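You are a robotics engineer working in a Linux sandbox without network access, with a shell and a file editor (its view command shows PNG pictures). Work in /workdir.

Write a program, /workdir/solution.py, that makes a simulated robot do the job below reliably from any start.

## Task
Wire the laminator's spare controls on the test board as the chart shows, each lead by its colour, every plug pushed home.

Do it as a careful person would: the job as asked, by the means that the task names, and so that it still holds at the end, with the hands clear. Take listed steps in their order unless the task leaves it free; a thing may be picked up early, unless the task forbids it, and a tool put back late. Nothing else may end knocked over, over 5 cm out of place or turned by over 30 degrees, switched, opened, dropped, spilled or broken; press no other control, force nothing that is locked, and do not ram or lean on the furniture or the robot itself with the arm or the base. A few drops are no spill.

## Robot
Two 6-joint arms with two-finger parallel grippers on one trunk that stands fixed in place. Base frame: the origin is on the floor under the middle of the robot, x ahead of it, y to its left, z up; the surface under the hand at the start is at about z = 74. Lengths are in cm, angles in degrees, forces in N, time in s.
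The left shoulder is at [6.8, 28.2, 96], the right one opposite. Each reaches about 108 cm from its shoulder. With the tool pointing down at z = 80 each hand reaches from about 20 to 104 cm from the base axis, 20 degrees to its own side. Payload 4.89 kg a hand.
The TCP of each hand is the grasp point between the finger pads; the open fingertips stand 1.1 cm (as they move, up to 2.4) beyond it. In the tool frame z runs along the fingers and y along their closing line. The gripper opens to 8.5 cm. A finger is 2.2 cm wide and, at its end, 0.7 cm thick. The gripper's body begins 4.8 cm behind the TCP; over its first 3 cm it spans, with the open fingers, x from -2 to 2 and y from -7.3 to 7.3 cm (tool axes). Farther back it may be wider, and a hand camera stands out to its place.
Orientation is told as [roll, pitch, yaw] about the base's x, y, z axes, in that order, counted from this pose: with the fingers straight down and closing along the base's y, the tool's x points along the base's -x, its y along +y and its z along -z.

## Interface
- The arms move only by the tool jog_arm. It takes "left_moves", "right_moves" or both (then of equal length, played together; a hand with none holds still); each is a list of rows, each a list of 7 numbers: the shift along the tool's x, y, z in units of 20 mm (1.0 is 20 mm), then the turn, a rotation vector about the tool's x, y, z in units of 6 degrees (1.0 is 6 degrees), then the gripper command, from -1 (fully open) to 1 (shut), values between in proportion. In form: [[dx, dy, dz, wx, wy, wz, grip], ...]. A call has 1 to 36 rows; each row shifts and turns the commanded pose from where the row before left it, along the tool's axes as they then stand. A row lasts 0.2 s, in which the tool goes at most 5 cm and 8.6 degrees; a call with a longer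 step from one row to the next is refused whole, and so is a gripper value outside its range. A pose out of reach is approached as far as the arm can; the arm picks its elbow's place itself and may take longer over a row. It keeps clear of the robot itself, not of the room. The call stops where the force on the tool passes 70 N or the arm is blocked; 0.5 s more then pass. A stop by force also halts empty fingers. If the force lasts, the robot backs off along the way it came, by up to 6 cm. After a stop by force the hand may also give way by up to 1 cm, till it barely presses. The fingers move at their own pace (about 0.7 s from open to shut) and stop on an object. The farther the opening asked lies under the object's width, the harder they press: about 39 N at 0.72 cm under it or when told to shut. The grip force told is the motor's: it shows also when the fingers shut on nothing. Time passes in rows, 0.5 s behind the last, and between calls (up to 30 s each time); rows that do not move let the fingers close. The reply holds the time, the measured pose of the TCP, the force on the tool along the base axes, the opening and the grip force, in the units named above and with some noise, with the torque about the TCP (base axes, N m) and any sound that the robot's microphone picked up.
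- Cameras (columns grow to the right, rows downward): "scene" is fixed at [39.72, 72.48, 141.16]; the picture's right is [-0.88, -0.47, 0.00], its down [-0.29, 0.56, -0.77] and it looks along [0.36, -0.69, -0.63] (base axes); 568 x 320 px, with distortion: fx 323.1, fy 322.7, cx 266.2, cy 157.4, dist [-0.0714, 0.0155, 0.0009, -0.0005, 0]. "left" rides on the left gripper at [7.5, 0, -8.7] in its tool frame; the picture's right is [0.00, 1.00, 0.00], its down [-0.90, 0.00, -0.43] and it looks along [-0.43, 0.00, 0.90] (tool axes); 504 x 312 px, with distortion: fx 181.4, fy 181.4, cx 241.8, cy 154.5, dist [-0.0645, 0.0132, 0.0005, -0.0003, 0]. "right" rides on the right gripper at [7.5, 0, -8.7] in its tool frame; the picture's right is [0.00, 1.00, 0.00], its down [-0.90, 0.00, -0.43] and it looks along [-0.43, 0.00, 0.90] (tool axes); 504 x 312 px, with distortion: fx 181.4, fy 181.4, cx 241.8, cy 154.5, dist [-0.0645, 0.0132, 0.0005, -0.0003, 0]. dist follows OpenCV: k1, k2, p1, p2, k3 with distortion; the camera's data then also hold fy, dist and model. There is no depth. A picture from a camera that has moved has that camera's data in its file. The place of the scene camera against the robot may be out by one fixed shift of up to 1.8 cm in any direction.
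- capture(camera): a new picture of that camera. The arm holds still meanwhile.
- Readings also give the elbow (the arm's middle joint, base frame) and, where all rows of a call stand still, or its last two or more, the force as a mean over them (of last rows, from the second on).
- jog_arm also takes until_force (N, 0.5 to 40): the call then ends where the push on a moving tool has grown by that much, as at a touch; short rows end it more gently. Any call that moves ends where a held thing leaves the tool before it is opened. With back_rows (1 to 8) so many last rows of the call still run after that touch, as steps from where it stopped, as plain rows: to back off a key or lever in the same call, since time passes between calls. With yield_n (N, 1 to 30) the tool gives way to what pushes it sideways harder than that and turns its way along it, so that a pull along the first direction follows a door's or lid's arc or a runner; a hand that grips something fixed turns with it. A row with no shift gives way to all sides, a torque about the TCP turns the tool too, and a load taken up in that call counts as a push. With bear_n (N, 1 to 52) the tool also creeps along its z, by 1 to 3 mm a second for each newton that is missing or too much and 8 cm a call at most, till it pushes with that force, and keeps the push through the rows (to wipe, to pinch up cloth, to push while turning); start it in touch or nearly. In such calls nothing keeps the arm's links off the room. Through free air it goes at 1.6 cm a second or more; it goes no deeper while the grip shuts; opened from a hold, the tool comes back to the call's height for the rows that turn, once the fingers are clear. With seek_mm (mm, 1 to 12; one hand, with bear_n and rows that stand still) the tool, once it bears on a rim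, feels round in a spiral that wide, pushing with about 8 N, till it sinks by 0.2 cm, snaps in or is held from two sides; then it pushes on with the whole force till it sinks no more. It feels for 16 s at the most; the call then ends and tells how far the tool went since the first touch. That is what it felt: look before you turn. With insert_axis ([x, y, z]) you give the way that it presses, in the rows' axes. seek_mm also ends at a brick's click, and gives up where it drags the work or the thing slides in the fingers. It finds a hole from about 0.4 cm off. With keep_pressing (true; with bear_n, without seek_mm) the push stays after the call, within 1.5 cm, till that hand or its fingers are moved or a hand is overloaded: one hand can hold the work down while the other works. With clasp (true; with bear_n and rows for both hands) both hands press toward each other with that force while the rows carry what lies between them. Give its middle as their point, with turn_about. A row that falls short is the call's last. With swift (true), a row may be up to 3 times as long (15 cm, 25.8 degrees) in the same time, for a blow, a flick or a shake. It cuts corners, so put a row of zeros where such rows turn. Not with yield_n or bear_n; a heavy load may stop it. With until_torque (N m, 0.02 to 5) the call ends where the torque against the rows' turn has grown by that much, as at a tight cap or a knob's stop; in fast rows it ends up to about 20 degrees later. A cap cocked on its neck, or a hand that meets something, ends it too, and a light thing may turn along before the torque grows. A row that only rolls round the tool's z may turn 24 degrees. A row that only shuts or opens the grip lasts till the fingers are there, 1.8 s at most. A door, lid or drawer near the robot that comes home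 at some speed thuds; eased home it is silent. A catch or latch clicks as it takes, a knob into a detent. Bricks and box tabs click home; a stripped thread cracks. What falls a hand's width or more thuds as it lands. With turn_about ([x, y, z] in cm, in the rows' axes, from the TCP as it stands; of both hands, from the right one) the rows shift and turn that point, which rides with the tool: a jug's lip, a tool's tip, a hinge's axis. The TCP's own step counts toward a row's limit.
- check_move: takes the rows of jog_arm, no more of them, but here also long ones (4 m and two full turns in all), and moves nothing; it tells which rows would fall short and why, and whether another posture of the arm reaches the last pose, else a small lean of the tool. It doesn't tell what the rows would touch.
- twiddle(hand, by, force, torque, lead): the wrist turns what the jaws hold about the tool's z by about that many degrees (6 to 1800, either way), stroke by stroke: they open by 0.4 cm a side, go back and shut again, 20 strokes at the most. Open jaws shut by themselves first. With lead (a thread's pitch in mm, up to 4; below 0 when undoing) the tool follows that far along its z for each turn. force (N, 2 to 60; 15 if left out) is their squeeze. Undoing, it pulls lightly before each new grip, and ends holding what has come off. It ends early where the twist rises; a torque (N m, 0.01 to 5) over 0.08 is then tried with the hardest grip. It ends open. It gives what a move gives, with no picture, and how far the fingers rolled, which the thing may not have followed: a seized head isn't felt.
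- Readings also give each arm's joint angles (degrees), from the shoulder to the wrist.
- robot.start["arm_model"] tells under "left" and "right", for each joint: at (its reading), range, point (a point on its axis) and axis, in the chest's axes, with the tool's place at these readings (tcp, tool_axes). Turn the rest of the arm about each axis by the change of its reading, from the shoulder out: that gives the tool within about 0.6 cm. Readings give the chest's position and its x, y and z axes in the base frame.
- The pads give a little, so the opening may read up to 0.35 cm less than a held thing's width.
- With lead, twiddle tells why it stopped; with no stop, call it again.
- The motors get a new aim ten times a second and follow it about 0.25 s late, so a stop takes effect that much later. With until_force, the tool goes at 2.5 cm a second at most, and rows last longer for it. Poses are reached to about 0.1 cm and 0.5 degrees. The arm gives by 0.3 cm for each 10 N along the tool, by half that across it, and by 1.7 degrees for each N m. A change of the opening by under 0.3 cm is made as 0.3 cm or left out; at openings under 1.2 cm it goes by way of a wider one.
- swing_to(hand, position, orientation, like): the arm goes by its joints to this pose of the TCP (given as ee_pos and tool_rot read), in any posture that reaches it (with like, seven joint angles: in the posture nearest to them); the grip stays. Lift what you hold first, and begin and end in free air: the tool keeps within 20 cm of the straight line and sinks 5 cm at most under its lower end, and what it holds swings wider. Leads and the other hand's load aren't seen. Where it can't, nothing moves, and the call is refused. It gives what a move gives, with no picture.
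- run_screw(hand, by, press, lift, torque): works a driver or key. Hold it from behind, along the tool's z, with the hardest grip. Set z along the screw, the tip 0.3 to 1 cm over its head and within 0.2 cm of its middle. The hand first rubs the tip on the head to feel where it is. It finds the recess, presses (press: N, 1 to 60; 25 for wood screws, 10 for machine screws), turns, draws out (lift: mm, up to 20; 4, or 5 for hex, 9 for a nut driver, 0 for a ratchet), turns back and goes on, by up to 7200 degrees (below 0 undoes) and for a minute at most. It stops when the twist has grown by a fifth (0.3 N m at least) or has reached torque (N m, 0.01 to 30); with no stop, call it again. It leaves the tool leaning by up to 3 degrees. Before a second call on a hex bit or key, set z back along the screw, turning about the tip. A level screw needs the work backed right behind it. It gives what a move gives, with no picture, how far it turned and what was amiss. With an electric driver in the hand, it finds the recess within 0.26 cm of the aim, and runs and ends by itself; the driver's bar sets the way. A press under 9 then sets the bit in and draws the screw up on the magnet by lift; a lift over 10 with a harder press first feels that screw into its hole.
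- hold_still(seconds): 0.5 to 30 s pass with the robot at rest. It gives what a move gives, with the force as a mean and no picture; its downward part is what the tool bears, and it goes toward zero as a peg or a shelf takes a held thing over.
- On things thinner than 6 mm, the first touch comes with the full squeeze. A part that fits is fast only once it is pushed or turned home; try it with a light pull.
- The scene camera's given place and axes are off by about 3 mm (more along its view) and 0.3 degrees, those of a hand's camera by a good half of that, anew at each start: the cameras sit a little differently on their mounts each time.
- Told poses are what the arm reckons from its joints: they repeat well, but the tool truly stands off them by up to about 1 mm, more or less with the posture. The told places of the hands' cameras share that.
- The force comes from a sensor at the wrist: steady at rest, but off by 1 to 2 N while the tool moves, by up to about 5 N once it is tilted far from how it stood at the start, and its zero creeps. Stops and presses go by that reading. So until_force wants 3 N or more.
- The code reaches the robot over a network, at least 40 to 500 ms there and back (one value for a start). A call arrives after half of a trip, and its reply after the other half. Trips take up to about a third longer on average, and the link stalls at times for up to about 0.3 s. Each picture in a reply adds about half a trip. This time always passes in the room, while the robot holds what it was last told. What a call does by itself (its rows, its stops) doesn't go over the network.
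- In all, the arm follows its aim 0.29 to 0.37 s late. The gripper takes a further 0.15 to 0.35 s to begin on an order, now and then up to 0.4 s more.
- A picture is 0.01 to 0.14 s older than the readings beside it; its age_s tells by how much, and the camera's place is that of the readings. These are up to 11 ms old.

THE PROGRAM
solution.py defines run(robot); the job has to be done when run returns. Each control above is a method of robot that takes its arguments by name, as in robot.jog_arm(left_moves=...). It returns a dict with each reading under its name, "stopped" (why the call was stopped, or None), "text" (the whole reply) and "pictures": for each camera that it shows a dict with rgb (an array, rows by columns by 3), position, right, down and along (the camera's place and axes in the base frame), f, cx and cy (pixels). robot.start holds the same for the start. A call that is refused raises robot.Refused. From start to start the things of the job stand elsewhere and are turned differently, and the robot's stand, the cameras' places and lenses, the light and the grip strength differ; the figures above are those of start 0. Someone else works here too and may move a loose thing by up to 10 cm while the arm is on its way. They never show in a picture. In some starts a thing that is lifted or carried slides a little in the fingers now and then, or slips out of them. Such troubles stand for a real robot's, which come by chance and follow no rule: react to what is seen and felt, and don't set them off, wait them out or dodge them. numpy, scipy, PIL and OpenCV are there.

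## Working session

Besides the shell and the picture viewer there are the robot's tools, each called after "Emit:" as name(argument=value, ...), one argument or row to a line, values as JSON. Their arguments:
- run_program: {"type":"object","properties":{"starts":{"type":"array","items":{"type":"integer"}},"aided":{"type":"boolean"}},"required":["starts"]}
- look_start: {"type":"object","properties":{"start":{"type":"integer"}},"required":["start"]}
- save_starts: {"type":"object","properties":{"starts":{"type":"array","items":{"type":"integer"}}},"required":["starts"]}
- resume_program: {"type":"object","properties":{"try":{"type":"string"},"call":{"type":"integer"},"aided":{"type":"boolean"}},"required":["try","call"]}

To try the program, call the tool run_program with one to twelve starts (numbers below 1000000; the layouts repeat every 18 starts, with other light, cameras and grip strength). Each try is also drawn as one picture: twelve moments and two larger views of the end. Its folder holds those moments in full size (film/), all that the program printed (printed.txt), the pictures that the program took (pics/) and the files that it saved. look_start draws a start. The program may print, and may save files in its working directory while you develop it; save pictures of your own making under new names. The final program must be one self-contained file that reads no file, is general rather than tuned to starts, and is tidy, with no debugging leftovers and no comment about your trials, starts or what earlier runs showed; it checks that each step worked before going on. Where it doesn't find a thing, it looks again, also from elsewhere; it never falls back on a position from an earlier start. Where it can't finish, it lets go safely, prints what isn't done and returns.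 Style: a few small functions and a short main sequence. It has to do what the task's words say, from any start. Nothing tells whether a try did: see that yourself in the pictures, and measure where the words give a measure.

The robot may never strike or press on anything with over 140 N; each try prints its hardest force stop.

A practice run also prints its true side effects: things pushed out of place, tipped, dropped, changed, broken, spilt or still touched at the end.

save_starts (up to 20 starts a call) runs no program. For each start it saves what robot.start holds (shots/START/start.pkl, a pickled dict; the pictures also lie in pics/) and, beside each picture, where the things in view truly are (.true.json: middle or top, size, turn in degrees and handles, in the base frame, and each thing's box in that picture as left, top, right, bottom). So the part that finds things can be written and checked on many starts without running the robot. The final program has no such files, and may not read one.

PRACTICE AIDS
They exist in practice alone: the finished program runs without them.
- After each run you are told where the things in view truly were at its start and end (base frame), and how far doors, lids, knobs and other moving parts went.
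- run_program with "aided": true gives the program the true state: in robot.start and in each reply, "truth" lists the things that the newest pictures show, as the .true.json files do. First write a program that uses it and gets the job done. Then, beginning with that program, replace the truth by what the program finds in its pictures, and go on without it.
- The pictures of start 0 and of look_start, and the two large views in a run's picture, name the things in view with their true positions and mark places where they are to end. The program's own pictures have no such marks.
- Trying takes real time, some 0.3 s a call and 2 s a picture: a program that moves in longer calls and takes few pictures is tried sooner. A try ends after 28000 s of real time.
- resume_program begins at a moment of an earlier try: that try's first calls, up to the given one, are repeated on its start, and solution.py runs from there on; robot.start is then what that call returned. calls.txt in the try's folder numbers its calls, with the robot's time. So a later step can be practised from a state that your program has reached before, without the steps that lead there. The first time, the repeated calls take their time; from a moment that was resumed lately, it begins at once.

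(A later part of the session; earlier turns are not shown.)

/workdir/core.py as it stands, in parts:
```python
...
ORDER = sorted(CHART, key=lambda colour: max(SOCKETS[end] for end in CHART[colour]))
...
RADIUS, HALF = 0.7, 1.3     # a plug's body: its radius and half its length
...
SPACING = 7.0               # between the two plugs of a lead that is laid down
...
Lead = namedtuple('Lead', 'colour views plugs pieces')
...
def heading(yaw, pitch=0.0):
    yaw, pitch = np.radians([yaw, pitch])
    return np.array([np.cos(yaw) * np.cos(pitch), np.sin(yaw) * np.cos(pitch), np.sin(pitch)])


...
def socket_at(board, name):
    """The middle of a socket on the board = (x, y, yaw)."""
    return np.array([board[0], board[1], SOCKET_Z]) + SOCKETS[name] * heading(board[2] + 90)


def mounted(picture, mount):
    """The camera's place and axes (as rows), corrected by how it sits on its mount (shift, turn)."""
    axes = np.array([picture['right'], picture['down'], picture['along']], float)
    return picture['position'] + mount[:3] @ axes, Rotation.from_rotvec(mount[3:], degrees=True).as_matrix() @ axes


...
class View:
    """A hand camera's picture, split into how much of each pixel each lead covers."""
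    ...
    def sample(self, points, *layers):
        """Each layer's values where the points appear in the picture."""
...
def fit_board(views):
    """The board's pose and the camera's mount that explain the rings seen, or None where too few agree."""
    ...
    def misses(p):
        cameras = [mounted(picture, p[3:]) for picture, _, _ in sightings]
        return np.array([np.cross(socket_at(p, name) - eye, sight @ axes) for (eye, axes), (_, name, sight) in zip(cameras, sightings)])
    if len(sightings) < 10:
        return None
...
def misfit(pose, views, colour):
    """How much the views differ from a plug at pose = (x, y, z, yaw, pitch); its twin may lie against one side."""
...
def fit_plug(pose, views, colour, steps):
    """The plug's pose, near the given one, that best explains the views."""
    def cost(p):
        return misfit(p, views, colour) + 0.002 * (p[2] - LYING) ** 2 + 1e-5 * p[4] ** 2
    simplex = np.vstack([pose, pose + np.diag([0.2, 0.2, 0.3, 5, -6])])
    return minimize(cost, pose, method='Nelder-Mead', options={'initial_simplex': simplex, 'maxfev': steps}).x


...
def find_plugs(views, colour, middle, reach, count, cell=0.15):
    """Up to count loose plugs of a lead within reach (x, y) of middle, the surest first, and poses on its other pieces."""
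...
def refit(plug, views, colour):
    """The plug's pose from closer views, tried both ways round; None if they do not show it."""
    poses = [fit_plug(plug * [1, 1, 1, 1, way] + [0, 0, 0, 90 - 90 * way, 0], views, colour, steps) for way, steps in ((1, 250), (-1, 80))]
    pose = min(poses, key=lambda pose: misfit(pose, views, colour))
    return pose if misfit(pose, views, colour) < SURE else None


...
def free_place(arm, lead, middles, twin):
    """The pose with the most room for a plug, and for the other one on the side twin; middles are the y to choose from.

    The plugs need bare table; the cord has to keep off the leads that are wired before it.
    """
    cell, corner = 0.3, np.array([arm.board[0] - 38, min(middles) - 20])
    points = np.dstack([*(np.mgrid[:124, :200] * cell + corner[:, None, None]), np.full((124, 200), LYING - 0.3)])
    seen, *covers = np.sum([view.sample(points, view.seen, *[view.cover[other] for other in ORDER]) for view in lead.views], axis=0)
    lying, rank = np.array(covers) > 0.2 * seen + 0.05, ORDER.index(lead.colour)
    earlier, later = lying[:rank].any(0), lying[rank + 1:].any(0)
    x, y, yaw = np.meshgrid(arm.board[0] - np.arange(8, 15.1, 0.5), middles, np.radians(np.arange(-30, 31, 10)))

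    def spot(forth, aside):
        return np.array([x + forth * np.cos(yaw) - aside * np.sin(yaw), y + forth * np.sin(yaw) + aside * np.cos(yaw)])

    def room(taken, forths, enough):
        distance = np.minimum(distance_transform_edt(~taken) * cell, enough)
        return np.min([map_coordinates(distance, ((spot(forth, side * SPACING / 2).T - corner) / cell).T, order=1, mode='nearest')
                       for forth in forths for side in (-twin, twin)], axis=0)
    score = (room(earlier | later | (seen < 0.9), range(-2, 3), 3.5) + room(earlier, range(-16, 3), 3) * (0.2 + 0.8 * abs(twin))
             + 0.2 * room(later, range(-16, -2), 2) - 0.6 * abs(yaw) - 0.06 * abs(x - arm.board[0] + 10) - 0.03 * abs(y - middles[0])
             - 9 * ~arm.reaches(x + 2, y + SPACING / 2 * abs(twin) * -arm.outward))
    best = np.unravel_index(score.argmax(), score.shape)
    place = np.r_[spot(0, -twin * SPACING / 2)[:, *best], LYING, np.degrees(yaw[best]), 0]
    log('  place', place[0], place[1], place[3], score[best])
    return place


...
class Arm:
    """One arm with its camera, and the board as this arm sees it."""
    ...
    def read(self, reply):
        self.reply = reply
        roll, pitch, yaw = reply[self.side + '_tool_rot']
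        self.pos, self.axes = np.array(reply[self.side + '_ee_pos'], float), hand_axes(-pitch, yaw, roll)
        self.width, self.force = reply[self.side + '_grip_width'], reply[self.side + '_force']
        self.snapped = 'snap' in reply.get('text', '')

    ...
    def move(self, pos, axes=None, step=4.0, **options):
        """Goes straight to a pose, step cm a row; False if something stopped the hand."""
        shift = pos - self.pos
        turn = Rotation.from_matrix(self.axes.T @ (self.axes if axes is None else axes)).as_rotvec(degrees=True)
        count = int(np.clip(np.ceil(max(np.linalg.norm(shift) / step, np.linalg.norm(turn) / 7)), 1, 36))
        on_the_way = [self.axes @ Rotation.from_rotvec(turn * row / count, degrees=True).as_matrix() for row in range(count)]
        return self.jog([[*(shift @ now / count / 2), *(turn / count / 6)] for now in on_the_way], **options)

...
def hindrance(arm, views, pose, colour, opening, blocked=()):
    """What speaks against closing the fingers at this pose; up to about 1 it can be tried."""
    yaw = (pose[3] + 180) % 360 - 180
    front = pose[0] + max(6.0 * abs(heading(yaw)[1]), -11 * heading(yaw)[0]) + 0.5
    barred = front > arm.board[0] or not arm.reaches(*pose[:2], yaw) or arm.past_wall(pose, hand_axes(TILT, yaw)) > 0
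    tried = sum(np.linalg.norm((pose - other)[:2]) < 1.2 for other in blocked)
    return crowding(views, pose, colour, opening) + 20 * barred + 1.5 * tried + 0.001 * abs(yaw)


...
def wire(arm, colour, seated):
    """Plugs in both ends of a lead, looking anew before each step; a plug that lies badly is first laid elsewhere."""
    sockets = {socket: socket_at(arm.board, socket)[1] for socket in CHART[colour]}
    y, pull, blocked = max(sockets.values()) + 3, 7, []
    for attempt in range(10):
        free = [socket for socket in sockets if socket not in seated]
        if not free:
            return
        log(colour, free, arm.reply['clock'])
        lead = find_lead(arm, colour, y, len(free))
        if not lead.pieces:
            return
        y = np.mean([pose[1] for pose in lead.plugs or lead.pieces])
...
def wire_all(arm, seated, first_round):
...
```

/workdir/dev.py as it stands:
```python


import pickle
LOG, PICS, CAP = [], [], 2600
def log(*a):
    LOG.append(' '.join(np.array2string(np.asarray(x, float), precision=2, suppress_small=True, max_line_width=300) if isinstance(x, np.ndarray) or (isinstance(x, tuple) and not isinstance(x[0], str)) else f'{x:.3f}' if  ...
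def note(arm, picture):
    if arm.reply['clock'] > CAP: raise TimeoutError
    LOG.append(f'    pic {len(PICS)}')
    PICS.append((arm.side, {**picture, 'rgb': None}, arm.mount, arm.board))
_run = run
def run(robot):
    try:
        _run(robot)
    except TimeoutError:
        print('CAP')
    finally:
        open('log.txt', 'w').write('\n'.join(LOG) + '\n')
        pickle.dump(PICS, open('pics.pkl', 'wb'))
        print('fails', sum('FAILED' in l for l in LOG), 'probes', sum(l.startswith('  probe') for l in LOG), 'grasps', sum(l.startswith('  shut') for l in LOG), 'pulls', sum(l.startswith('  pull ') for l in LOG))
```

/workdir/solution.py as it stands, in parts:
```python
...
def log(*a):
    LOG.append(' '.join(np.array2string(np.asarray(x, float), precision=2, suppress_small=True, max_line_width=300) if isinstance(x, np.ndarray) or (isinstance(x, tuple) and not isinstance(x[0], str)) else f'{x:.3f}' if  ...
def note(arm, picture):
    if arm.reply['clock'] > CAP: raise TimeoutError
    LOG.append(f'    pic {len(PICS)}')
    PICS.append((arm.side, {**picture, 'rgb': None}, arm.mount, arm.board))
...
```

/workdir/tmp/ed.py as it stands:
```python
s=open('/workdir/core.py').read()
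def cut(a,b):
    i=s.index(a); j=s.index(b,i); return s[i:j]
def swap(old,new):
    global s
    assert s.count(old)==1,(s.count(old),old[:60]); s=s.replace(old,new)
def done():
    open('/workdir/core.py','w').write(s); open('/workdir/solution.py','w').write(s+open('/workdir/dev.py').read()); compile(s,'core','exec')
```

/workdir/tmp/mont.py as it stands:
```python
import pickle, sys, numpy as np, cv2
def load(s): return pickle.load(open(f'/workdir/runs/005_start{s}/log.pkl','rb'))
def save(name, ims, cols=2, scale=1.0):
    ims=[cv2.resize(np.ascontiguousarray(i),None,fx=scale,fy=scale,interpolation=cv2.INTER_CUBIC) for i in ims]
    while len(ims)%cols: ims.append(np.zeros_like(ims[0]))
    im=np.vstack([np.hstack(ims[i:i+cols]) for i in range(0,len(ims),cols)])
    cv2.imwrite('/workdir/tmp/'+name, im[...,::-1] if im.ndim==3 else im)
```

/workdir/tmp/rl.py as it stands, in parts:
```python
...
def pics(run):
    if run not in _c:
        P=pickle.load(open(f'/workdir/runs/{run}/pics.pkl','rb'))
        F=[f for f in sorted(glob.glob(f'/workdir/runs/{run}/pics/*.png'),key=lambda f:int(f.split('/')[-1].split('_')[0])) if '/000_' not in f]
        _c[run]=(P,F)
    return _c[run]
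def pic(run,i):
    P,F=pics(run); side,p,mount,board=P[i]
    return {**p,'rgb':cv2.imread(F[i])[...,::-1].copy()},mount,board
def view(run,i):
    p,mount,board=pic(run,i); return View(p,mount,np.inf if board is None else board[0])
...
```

View /workdir/tmp/a.png

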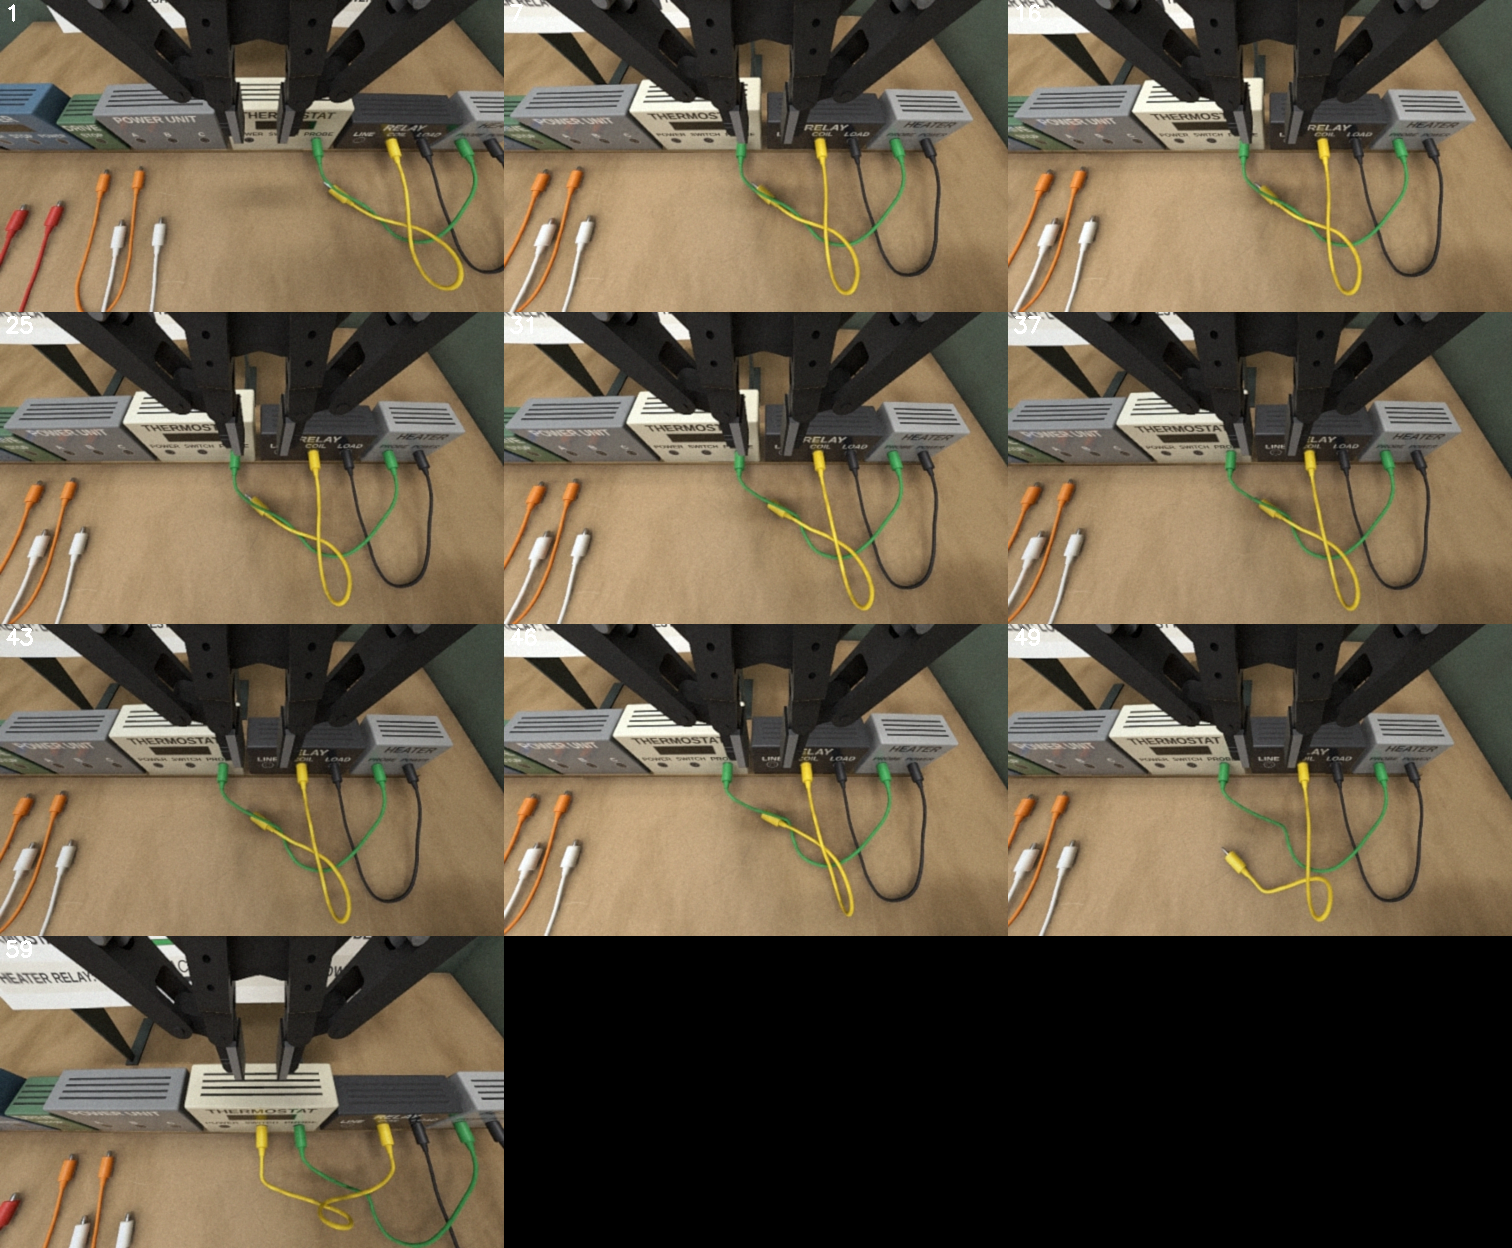

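```bash
cd /workdir/tmp && python - <<'E'
from ed import *
swap("20 * barred + 1.5 * tried","20 * barred + 2.5 * tried")
swap("for attempt in range(10):","for attempt in range(12):")
done()
E
cat > build.py <<'E'
import re
s=open('/workdir/core.py').read()
s=re.sub(r"        if reply\['stopped'\]:\n +log\(.*\n","",s)
s=s.replace("        self.reply = reply\n","")
s=''.join(l for l in s.splitlines(True) if not re.match(r'\s*(log|note)\(',l))
assert 'log(' not in s and 'note(' not in s and '.reply' not in s
compile(s,'solution','exec')
open('/workdir/solution.py','w').write(s)
E
python build.py && wc /workdir/solution.py && awk 'length>130{print NR": "length}' /workdir/solution.py | tr '\n' ' ' && sed -n '/^# -* moving/,$p' /workdir/solution.py
```

```text
  676  4884 35490 /workdir/solution.py
175: 136 247: 139 303: 132 316: 133 637: 132 # ---------------------------------------------------------------- moving

class Arm:
    """One arm with its camera, and the board as this arm sees it."""

    def __init__(self, robot, side):
        self.robot, self.side, self.outward = robot, side, 1 if side == 'left' else -1
        self.colours = [colour for colour in ORDER if sum(SOCKETS[end] for end in CHART[colour]) * self.outward > 0]
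        self.grip = 1 - 2 * OPEN / 8.5
        self.board, self.mount = None, np.zeros(6)
        self.read(robot.start)

    def read(self, reply):
        roll, pitch, yaw = reply[self.side + '_tool_rot']
        self.pos, self.axes = np.array(reply[self.side + '_ee_pos'], float), hand_axes(-pitch, yaw, roll)
        self.width, self.force = reply[self.side + '_grip_width'], reply[self.side + '_force']
        self.snapped = 'snap' in reply.get('text', '')

    def jog(self, rows, **options):
        reply = self.robot.jog_arm(**{self.side + '_moves': [[*map(float, row), self.grip] for row in rows]}, **options)
        self.read(reply)
        return not reply['stopped']

    def move(self, pos, axes=None, step=4.0, **options):
        """Goes straight to a pose, step cm a row; False if something stopped the hand."""
        shift = pos - self.pos
        turn = Rotation.from_matrix(self.axes.T @ (self.axes if axes is None else axes)).as_rotvec(degrees=True)
        count = int(np.clip(np.ceil(max(np.linalg.norm(shift) / step, np.linalg.norm(turn) / 7)), 1, 36))
        on_the_way = [self.axes @ Rotation.from_rotvec(turn * row / count, degrees=True).as_matrix() for row in range(count)]
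        return self.jog([[*(shift @ now / count / 2), *(turn / count / 6)] for now in on_the_way], **options)

    def fingers(self, width):
        self.grip = 1 - 2 * width / 8.5
        self.jog([np.zeros(6)])

    def holds_plug(self):
        return 1.2 < self.width < 1.55

    def recentre(self, aside):
        """Takes into account that things lie this much farther left than the camera shows them."""
        self.board[1] += aside
        self.mount[0] += aside

    def reaches(self, x, y, yaw=0.0):
        """Whether the arm is long enough for this place on the table and its wrist turns far enough."""
        away = x - 6.8 + 1j * (y - 28.2 * self.outward)
        return (abs(away) < 84.5) & (abs(yaw - np.angle(away, deg=True)) < 165)

    def past_wall(self, pos, axes):
        """How much too near the wall this pose would bring the arm."""
        return 0.0 if self.board is None else max(0.0, self.board[1] - WALL - (pos[1] - 24.2 * axes[1, 2]))

    def look(self, pos, axes):
        self.move(np.add(pos, [0, self.past_wall(pos, axes), 0]), axes)
        picture = self.robot.capture(camera=self.side)['pictures'][self.side]
        return View(picture, self.mount, np.inf if self.board is None else self.board[0])

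    def park(self):
        self.move(np.array([self.pos[0], self.pos[1], max(self.pos[2], TABLE + 20)]))
        self.move(np.array([60, 36 * self.outward, TABLE + 30]), hand_axes())


def find_board(arm):
    """Looks at the arm's half of the board from several sides; the turned wrist also shows how the camera sits."""
    views = []
    for back in (0, 4, -3):
        for x, y, z, tilt, yaw in ((80, 30, 16, 25, -35), (82, 20, 17, 0, 0), (80, 14, 16, 30, 0), (80, -4, 16, 25, 35)):
            views.append(arm.look([x - back, (y - back) * arm.outward, TABLE + z], hand_axes(tilt, yaw * arm.outward)))
        found = fit_board(views)
        if found:
            arm.board, arm.mount = found
            return True
    return False


def survey(arm, y, back=0.0):
    """Three views of the table in front of the board, around y."""
    y, side = max(y, arm.board[1] - WALL + 10), 1 if arm.pos[1] > y else -1
    return [arm.look([arm.board[0] - x - back, y + side * dy, TABLE + 17.5 + back / 2], hand_axes())
            for x, dy in ((11, 10), (6, 0), (11, -10))]


def look_closely(arm, pose):
    """Three views of a plug or cord from above, with the hand turned as for the grasp."""
    ahead, left, axes = heading(pose[3]), heading(pose[3] + 90), hand_axes(TILT, pose[3])
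    above = np.array([pose[0], pose[1], TABLE + 11.5])
    spots = [above + forth * ahead + aside * left for forth, aside in ((-1, 6.5), (-1, -6.5), (2.5, 0))]
    return [arm.look([min(x, arm.board[0] - 3.5), y, z], axes) for x, y, z in spots]


def hindrance(arm, views, pose, colour, opening, blocked=()):
    """What speaks against closing the fingers at this pose; up to about 1 it can be tried."""
    yaw = (pose[3] + 180) % 360 - 180
    front = pose[0] + max(6.0 * abs(heading(yaw)[1]), -11 * heading(yaw)[0]) + 0.5
    barred = front > arm.board[0] or not arm.reaches(*pose[:2], yaw) or arm.past_wall(pose, hand_axes(TILT, yaw)) > 0
    tried = sum(np.linalg.norm((pose - other)[:2]) < 1.2 for other in blocked)
    return crowding(views, pose, colour, opening) + 20 * barred + 2.5 * tried + 0.001 * abs(yaw)


def descend(arm, target, axes):
    """Brings the open fingers down to the target; False where they meet something well above it."""
    arm.move(np.array([*(target - 1.5 * axes[:, 2] / -axes[2, 2])[:2], TABLE + 10]), axes)
    arm.move(target - 1.5 * axes[:, 2], axes, step=0.5, until_force=4) and arm.move(target, axes, step=0.25, until_force=4)
    return np.linalg.norm(arm.pos - target) < 0.4


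def let_go(arm):
    """Opens the fingers and lifts them out slowly; the hand gives way to a cord that has caught on one of them."""
    arm.fingers(OPEN)
    arm.move(arm.pos - 4.5 * arm.axes[:, 2], step=0.5, until_force=5)
    for _ in range(5):
        if arm.move(np.array([*arm.pos[:2], TABLE + 23]), step=0.5, until_force=5):
            return
        arm.move(arm.pos + 3 * heading(np.degrees(np.arctan2(arm.force[1], arm.force[0]))), step=0.5, until_force=8)


def grasp(arm, plug, colour):
    """Takes a plug by its body; gives the body's middle in the hand and the hand's tilt that levels it, or None."""
    views = look_closely(arm, plug)
    plug = refit(plug, views, colour)
    if plug is None or hindrance(arm, views, settled(plug), colour, OPEN) > 1.5:
        return None
    plug = settled(plug)
    tilt = np.clip(TILT + plug[4], 0, 30)
    axes = hand_axes(tilt, plug[3])
    if descend(arm, plug[:3] - 0.35 * heading(*plug[3:]) - 2.05 * axes[:, 2], axes):
        arm.fingers(0)
        if arm.holds_plug():
            return (plug[:3] - arm.pos) @ arm.axes * [1, 0, 1], tilt - plug[4]
    let_go(arm)


def pinch(arm, pose, ahead):
    """Takes a cord that lies on the table; gives the same as grasp for a plug that far ahead on it, or None."""
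    arm.fingers(NARROW)
    if descend(arm, np.array([pose[0], pose[1], TABLE + 2.5]), hand_axes(0, pose[3])):
        arm.fingers(0.1)
        if 0.15 < arm.width < 0.45:
            return np.array([-ahead, 0, TABLE + 2.5 - LYING]), 0.0
    let_go(arm)


def carry(arm, pos, axes, pull, twin=0):
    """Backs the pin out from under any cord and takes the plug above pos; False where the cord holds it back.

    With twin the whole lead is lifted off the table, and its other plug comes down on that side.
    """
    way = [(arm.pos + 0.5 * UP + 1.8 * arm.axes[:, 0] * [1, 1, 0], arm.axes)]
    way.append(([*way[0][0][:2], TABLE + 9 + 11 * abs(twin)], arm.axes))
    if twin:
        landing = pos[:2] + twin * (SPACING - 4) * axes[:2, 1]
        own_y = arm.pos[1] + arm.past_wall(arm.pos, hand_axes())
        way += [([arm.board[0] - 9, y, TABLE + 46], hand_axes(45)) for y in (own_y, landing[1])]
        way.append(([*landing, TABLE + 24], axes))
    way.append(([*pos[:2], TABLE + 9], axes))
    return all(arm.move(np.array(spot), turn, step=1, until_force=pull) and arm.width > 0.15 for spot, turn in way)


def insert(arm, touching, axes, pin):
    """Feels for the socket around where the pin should touch it and pushes the plug home; True once it snaps in."""
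    inward, left, face = heading(arm.board[2]), heading(arm.board[2] + 90), -0.08
    probes = [(0, 0), (0, 1), (0, -1), (0, 0), (0, 2), (0, -2), (1, 0.5), (-1, 0.5), (1, -0.5), (-1, -0.5), (0, 3), (0, -3)]
    if not arm.move(touching - 0.9 * inward, axes, step=0.5, until_force=8):
        return False
    for aside, up in probes:
        aim = touching + 0.28 * (aside * left + up * UP)
        arm.move(aim + (face - 0.4) * inward, axes)
        arm.move(aim + pin * inward, axes, step=0.2, until_force=10)
        depth = (arm.pos - touching) @ inward
        face = min(face, depth)
        for force in (28, 40):
            if depth > face + 0.2 and not arm.snapped and arm.holds_plug():
                arm.move(arm.pos + 2.2 * inward, axes, step=0.12, until_force=force)
        if arm.snapped:
            arm.recentre(0.6 * (arm.pos - touching) @ left)
            return True
        slid = (arm.pos - touching) @ inward > pin or not arm.holds_plug()
        arm.move(arm.pos - ((arm.pos - aim) @ inward - face + 0.6) * inward, step=1)
        if slid:
            break
    return False


def put_down(arm, place, held, tilt, twin=0):
    """Lays the held plug on the table, at place or as near to it as its cord allows."""
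    axes = hand_axes(tilt, place[3])
    target = place[:3] - axes @ held
    if arm.width > 0.15:
        carry(arm, target, axes, 9, twin)
    if arm.width > 0.15:
        arm.move(np.array([min(arm.pos[0], arm.board[0] - 7), arm.pos[1], target[2] + 1]), axes, step=0.5, until_force=7)
        arm.move(np.array([*arm.pos[:2], target[2]]), step=0.25, until_force=4)
    let_go(arm)


# ---------------------------------------------------------------- the job

def find_lead(arm, colour, y, count):
    """Looks for a lead's count loose plugs around y, and from elsewhere while it is sure of none."""
    looks = []
    for aside, back in ((0, 0), (0, 8), (20, 4), (-20, 4)):
        views = survey(arm, y + aside, back)
        lead = Lead(colour, views, *find_plugs(views, colour, (arm.board[0] - 16, y + aside), (16, 40), count))
        looks.append((misfit(lead.plugs[0], views, colour) if lead.plugs else 9 - len(lead.pieces), lead))
        if looks[-1][0] < SURE:
            break
    return min(looks, key=lambda look: look[0])[1]


def choose_hold(arm, lead, wish, blocked):
    """The best place to take a lead: its pose, how far behind a plug it is (None if too far) and that plug's twin side.

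    A plug's body is best, and most of all one with its twin on the side wish, if that is given.
    """
    colour, views, plugs, pieces = lead

    def pinching(pose):
        there = occupied(views, pose[:3] - np.outer([0.5, 0.3, 0.1], UP), [colour]).max()
        return 2 * (hindrance(arm, views, pose, colour, NARROW, blocked) + 1 - there)
    options = []
    for plug in plugs:
        cord = trace_cord(views, plug, colour)
        twin, costs = twin_side(cord, plugs), [pinching(pose) for pose in cord[4:10]]
        body = hindrance(arm, views, plug, colour, OPEN, blocked) + 20 * (misfit(plug, views, colour) > SURE) + (twin == -wish)
        options.append((body + 0.05 * np.minimum(costs, 1).sum(), plug, 0, twin))
        options += [(0.8 + 0.1 * back + cost, cord[back], back, twin) for back, cost in enumerate(costs, 4)]
    if min([option[0] for option in options] + [20]) > 4:
        for pose in (pose for start in plugs + pieces for pose in trace_cord(views, start, colour)[4:-1]):
            pose[3] = (pose[3] + 90) % 180 - 90
            options.append((3.5 + 0.1 * np.linalg.norm((pose - (plugs + pieces)[0])[:2]) + pinching(pose), pose, None, 0))
    cost, *hold = min(options, key=lambda option: option[0], default=[20])
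    return hold if cost < 20 else None


def pick_up(arm, lead, wish, blocked):
    """Takes a lead at or near a plug and gives (held, tilt, twin side), or draws a piece of its cord into the open."""
    hold = choose_hold(arm, lead, wish, blocked)
    if not hold:
        return None
    pose, back, twin = hold
    blocked.append(pose)
    grip = grasp(arm, pose, lead.colour) if back == 0 else pinch(arm, pose, back or 0)
    if grip and back is None:
        away = (pose - (lead.plugs + lead.pieces)[0])[:2]
        x, y = pose[:2] + 5 * away / np.linalg.norm(away)
        put_down(arm, np.array([np.clip(x, arm.board[0] - 20, arm.board[0] - 9), y, *pose[2:]]), *grip)
    elif grip:
        return *grip, twin


def make_room(arm, colour):
    """Lays the lead that is wired next after this one aside, out of the stretch which this one will span."""
    if colour == ORDER[-1]:
        return
    limit = max(socket_at(arm.board, end)[1] for end in CHART[colour]) + 2
    follower, blocked = ORDER[ORDER.index(colour) + 1], []
    for _ in range(4):
        lead = find_lead(arm, follower, limit + 3, 2)
        if all(plug[1] > limit for plug in lead.plugs):
            return
        taken = pick_up(arm, lead, 0, blocked)
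        if taken:
            own = find_plugs(lead.views, colour, (arm.board[0] - 16, limit), (16, 15), 2)[0]
            start = max([limit + 5] + [plug[1] for plug in own])
            put_down(arm, free_place(arm, lead, np.arange(start, limit + 26, 0.5), taken[2]), *taken)


def plug_in(arm, colour, socket, held, tilt, pull):
    """Takes the held plug to a socket and pushes it home; True once it has snapped in."""
    axes, inward = hand_axes(tilt, arm.board[2]), heading(arm.board[2])
    touching = socket_at(arm.board, socket) - (HALF + PINS[colour]) * inward - axes @ held
    return carry(arm, touching - 1.5 * inward, axes, pull) and arm.holds_plug() and insert(arm, touching, axes, PINS[colour])


def wire(arm, colour, seated):
    """Plugs in both ends of a lead, looking anew before each step; a plug that lies badly is first laid elsewhere."""
    sockets = {socket: socket_at(arm.board, socket)[1] for socket in CHART[colour]}
    y, pull, blocked = max(sockets.values()) + 3, 7, []
    for attempt in range(12):
        free = [socket for socket in sockets if socket not in seated]
        if not free:
            return
        lead = find_lead(arm, colour, y, len(free))
        if not lead.pieces:
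            return
        y = np.mean([pose[1] for pose in lead.plugs or lead.pieces])
        socket = max(free, key=lambda socket: abs(sockets[socket] - y))
        toward = np.sign(sum(sockets.values()) - 2 * sockets[socket])
        # The first plug should have its twin on the side of the other socket; a twisted lead may never allow that.
        wish = toward if len(free) == 2 and attempt < 3 else 0
        taken = pick_up(arm, lead, wish, blocked)
        if not taken:
            continue
        held, tilt, twin = *taken[:2], taken[2] * (len(free) - 1)
        if arm.holds_plug() and twin * wish >= 0:
            if plug_in(arm, colour, socket, held, tilt, pull):
                seated.add(socket)
                let_go(arm)
                continue
            pull = min(pull + 3, 13)
        if twin:
            middles = np.mean(list(sockets.values())) + np.arange(0, 22, 0.5)
        else:
            middles = sum(sockets.values()) - sockets[socket] - toward * np.arange(7, 20, 0.5)
        put_down(arm, free_place(arm, lead, middles, twin), held, tilt, twin)


def check(arm, seated):
    """Looks down on the arm's sockets and forgets those in which no plug of the right colour is seen."""
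    for colour in arm.colours:
        for socket in seated.intersection(CHART[colour]):
            place = socket_at(arm.board, socket)
            view = arm.look(place + [1, 0, 14], hand_axes())
            gaps = np.arange(-0.5, 1.5, 0.1)
            misfits = [misfit(np.r_[place - (HALF + gap) * heading(arm.board[2]), arm.board[2], 0], [view], colour) for gap in gaps]
            if min(misfits) > 0.25:
                seated.discard(socket)
    arm.park()


def prepare(arm):
    """Finds the board and spreads out the leads that this arm will meet."""
    if find_board(arm):
        for colour in reversed(arm.colours):
            make_room(arm, colour)
    arm.park()


def wire_all(arm, seated, first_round):
    for colour in arm.colours:
        if not seated.issuperset(CHART[colour]):
            if first_round:
                make_room(arm, colour)
            wire(arm, colour, seated)
    arm.park()


def run(robot):
    arms, seated = [Arm(robot, 'left'), Arm(robot, 'right')], set()
    for arm in arms:
        arm.park()
    for arm in arms:
        prepare(arm)
    arms = [arm for arm in arms if arm.board is not None]
    for again in range(3):
        for arm in reversed(arms):
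            wire_all(arm, seated, not again)
        for arm in arms:
            check(arm, seated)
        if seated == set(SOCKETS):
            return
    for colour, ends in CHART.items():
        for end in set(ends) - seated:
            print(f'Not done: no {colour} plug in {end}.')
```

```bash
cd /workdir/tmp && python - <<'E'
from ed import *
swap("""    arm.move(target - 1.5 * axes[:, 2], axes, step=0.5, until_force=4) and arm.move(target, axes, step=0.25, until_force=4)
""","""    if arm.move(target - 1.5 * axes[:, 2], axes, step=0.5, until_force=4):
        arm.move(target, axes, step=0.25, until_force=4)
""")
swap("""        cameras = [mounted(picture, p[3:]) for picture, _, _ in sightings]
        return np.array([np.cross(socket_at(p, name) - eye, sight @ axes) for (eye, axes), (_, name, sight) in zip(cameras, sightings)])
""","""        rays = [(name, sight, *mounted(picture, p[3:])) for picture, name, sight in sightings]
        return np.array([np.cross(socket_at(p, name) - eye, sight @ axes) for name, sight, eye, axes in rays])
""")
swap("""    poses = [fit_plug(plug * [1, 1, 1, 1, way] + [0, 0, 0, 90 - 90 * way, 0], views, colour, steps) for way, steps in ((1, 250), (-1, 80))]
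    pose = min(poses, key=lambda pose: misfit(pose, views, colour))
""","""    turned = plug * [1, 1, 1, 1, -1] + [0, 0, 0, 180, 0]
    poses = [fit_plug(plug, views, colour, 250), fit_plug(turned, views, colour, 80)]
    pose = min(poses, key=lambda pose: misfit(pose, views, colour))
""")
swap("""    seen, *covers = np.sum([view.sample(points, view.seen, *[view.cover[other] for other in ORDER]) for view in lead.views], axis=0)
""","""    seen, *covers = np.sum([view.sample(points, view.seen, *map(view.cover.get, ORDER)) for view in lead.views], axis=0)
""")
swap("""        return np.min([map_coordinates(distance, ((spot(forth, side * SPACING / 2).T - corner) / cell).T, order=1, mode='nearest')
                       for forth in forths for side in (-twin, twin)], axis=0)
""","""        spots = [spot(forth, side * SPACING / 2) for forth in forths for side in (-twin, twin)]
        return np.min([map_coordinates(distance, ((at.T - corner) / cell).T, order=1, mode='nearest') for at in spots], axis=0)
""")
swap("""    score = (room(earlier | later | (seen < 0.9), range(-2, 3), 3.5) + room(earlier, range(-16, 3), 3) * (0.2 + 0.8 * abs(twin))
             + 0.2 * room(later, range(-16, -2), 2) - 0.6 * abs(yaw) - 0.06 * abs(x - arm.board[0] + 10) - 0.03 * abs(y - middles[0])
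""","""    score = (room(earlier | later | (seen < 0.9), range(-2, 3), 3.5)
             + (0.2 + 0.8 * abs(twin)) * room(earlier, range(-16, 3), 3) + 0.2 * room(later, range(-16, -2), 2)
             - 0.6 * abs(yaw) - 0.06 * abs(x - arm.board[0] + 10) - 0.03 * abs(y - middles[0])
""")
swap("""            gaps = np.arange(-0.5, 1.5, 0.1)
            misfits = [misfit(np.r_[place - (HALF + gap) * heading(arm.board[2]), arm.board[2], 0], [view], colour) for gap in gaps]
            log('check', socket, gaps[np.argmin(misfits)], min(misfits))
            if min(misfits) > 0.25:
""","""            bodies = place - np.outer(HALF + np.arange(-0.5, 1.5, 0.1), heading(arm.board[2]))
            log('check', socket, 0.1 * np.argmin([misfit(np.r_[body, arm.board[2], 0], [view], colour) for body in bodies]) - 0.5, min(misfit(np.r_[body, arm.board[2], 0], [view], colour) for body in bodies))
            if min(misfit(np.r_[body, arm.board[2], 0], [view], colour) for body in bodies) > 0.25:
""")
swap('''def wire_all(arm, seated, first_round):
''','''def wire_all(arm, seated, first_round):
    """Wires those of the arm's leads that are not yet seated at both ends."""
''')
done()
E
cp /workdir/core.py core_v7.py; python build.py && awk 'length>130{print NR": "length}' /workdir/solution.py | tr '\n' ' '
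cat > t12.py <<'E'
from rl import *
import types
V=[view('016_start55',j) for j in (1,2,3,4)] if 0 else None
P,_=pics('016_start55')
V=[View(pic('016_start55',j)[0],np.zeros(6),np.inf) for j in range(4)]
print(fit_board(V))
V=[view('016_start55',j) for j in (86,87,88)]
pl,pc=find_plugs(V,'yellow',(71,0),(16,40),2); print(pl)
A=Arm.__new__(Arm); A.board=P[86][3]; A.outward=-1
print(free_place(A,Lead('yellow',V,pl,pc),np.arange(-16,6,.5),1))
print(refit(pl[1],[view('016_start55',j) for j in (89,90,91)],'yellow'))
E
python t12.py; grep -m1 board /workdir/runs/016_start55/log.txt
```

```text
(array([86.97,  1.06, -0.13]), array([ 0.23, -0.11,  0.07, -0.03, -0.08, -0.05]))
[array([ 79.77,  -3.33,  74.58, -23.27,  -0.48]), array([79.77,  1.08, 74.64, 17.32,  4.46])]
[ 76.89 -10.5   74.7    0.     0.  ]
[79.84  1.1  74.81 17.33  3.81]
board [86.97  1.06 -0.13  0.23 -0.11  0.07 -0.03 -0.08 -0.05] 20 0.027
```

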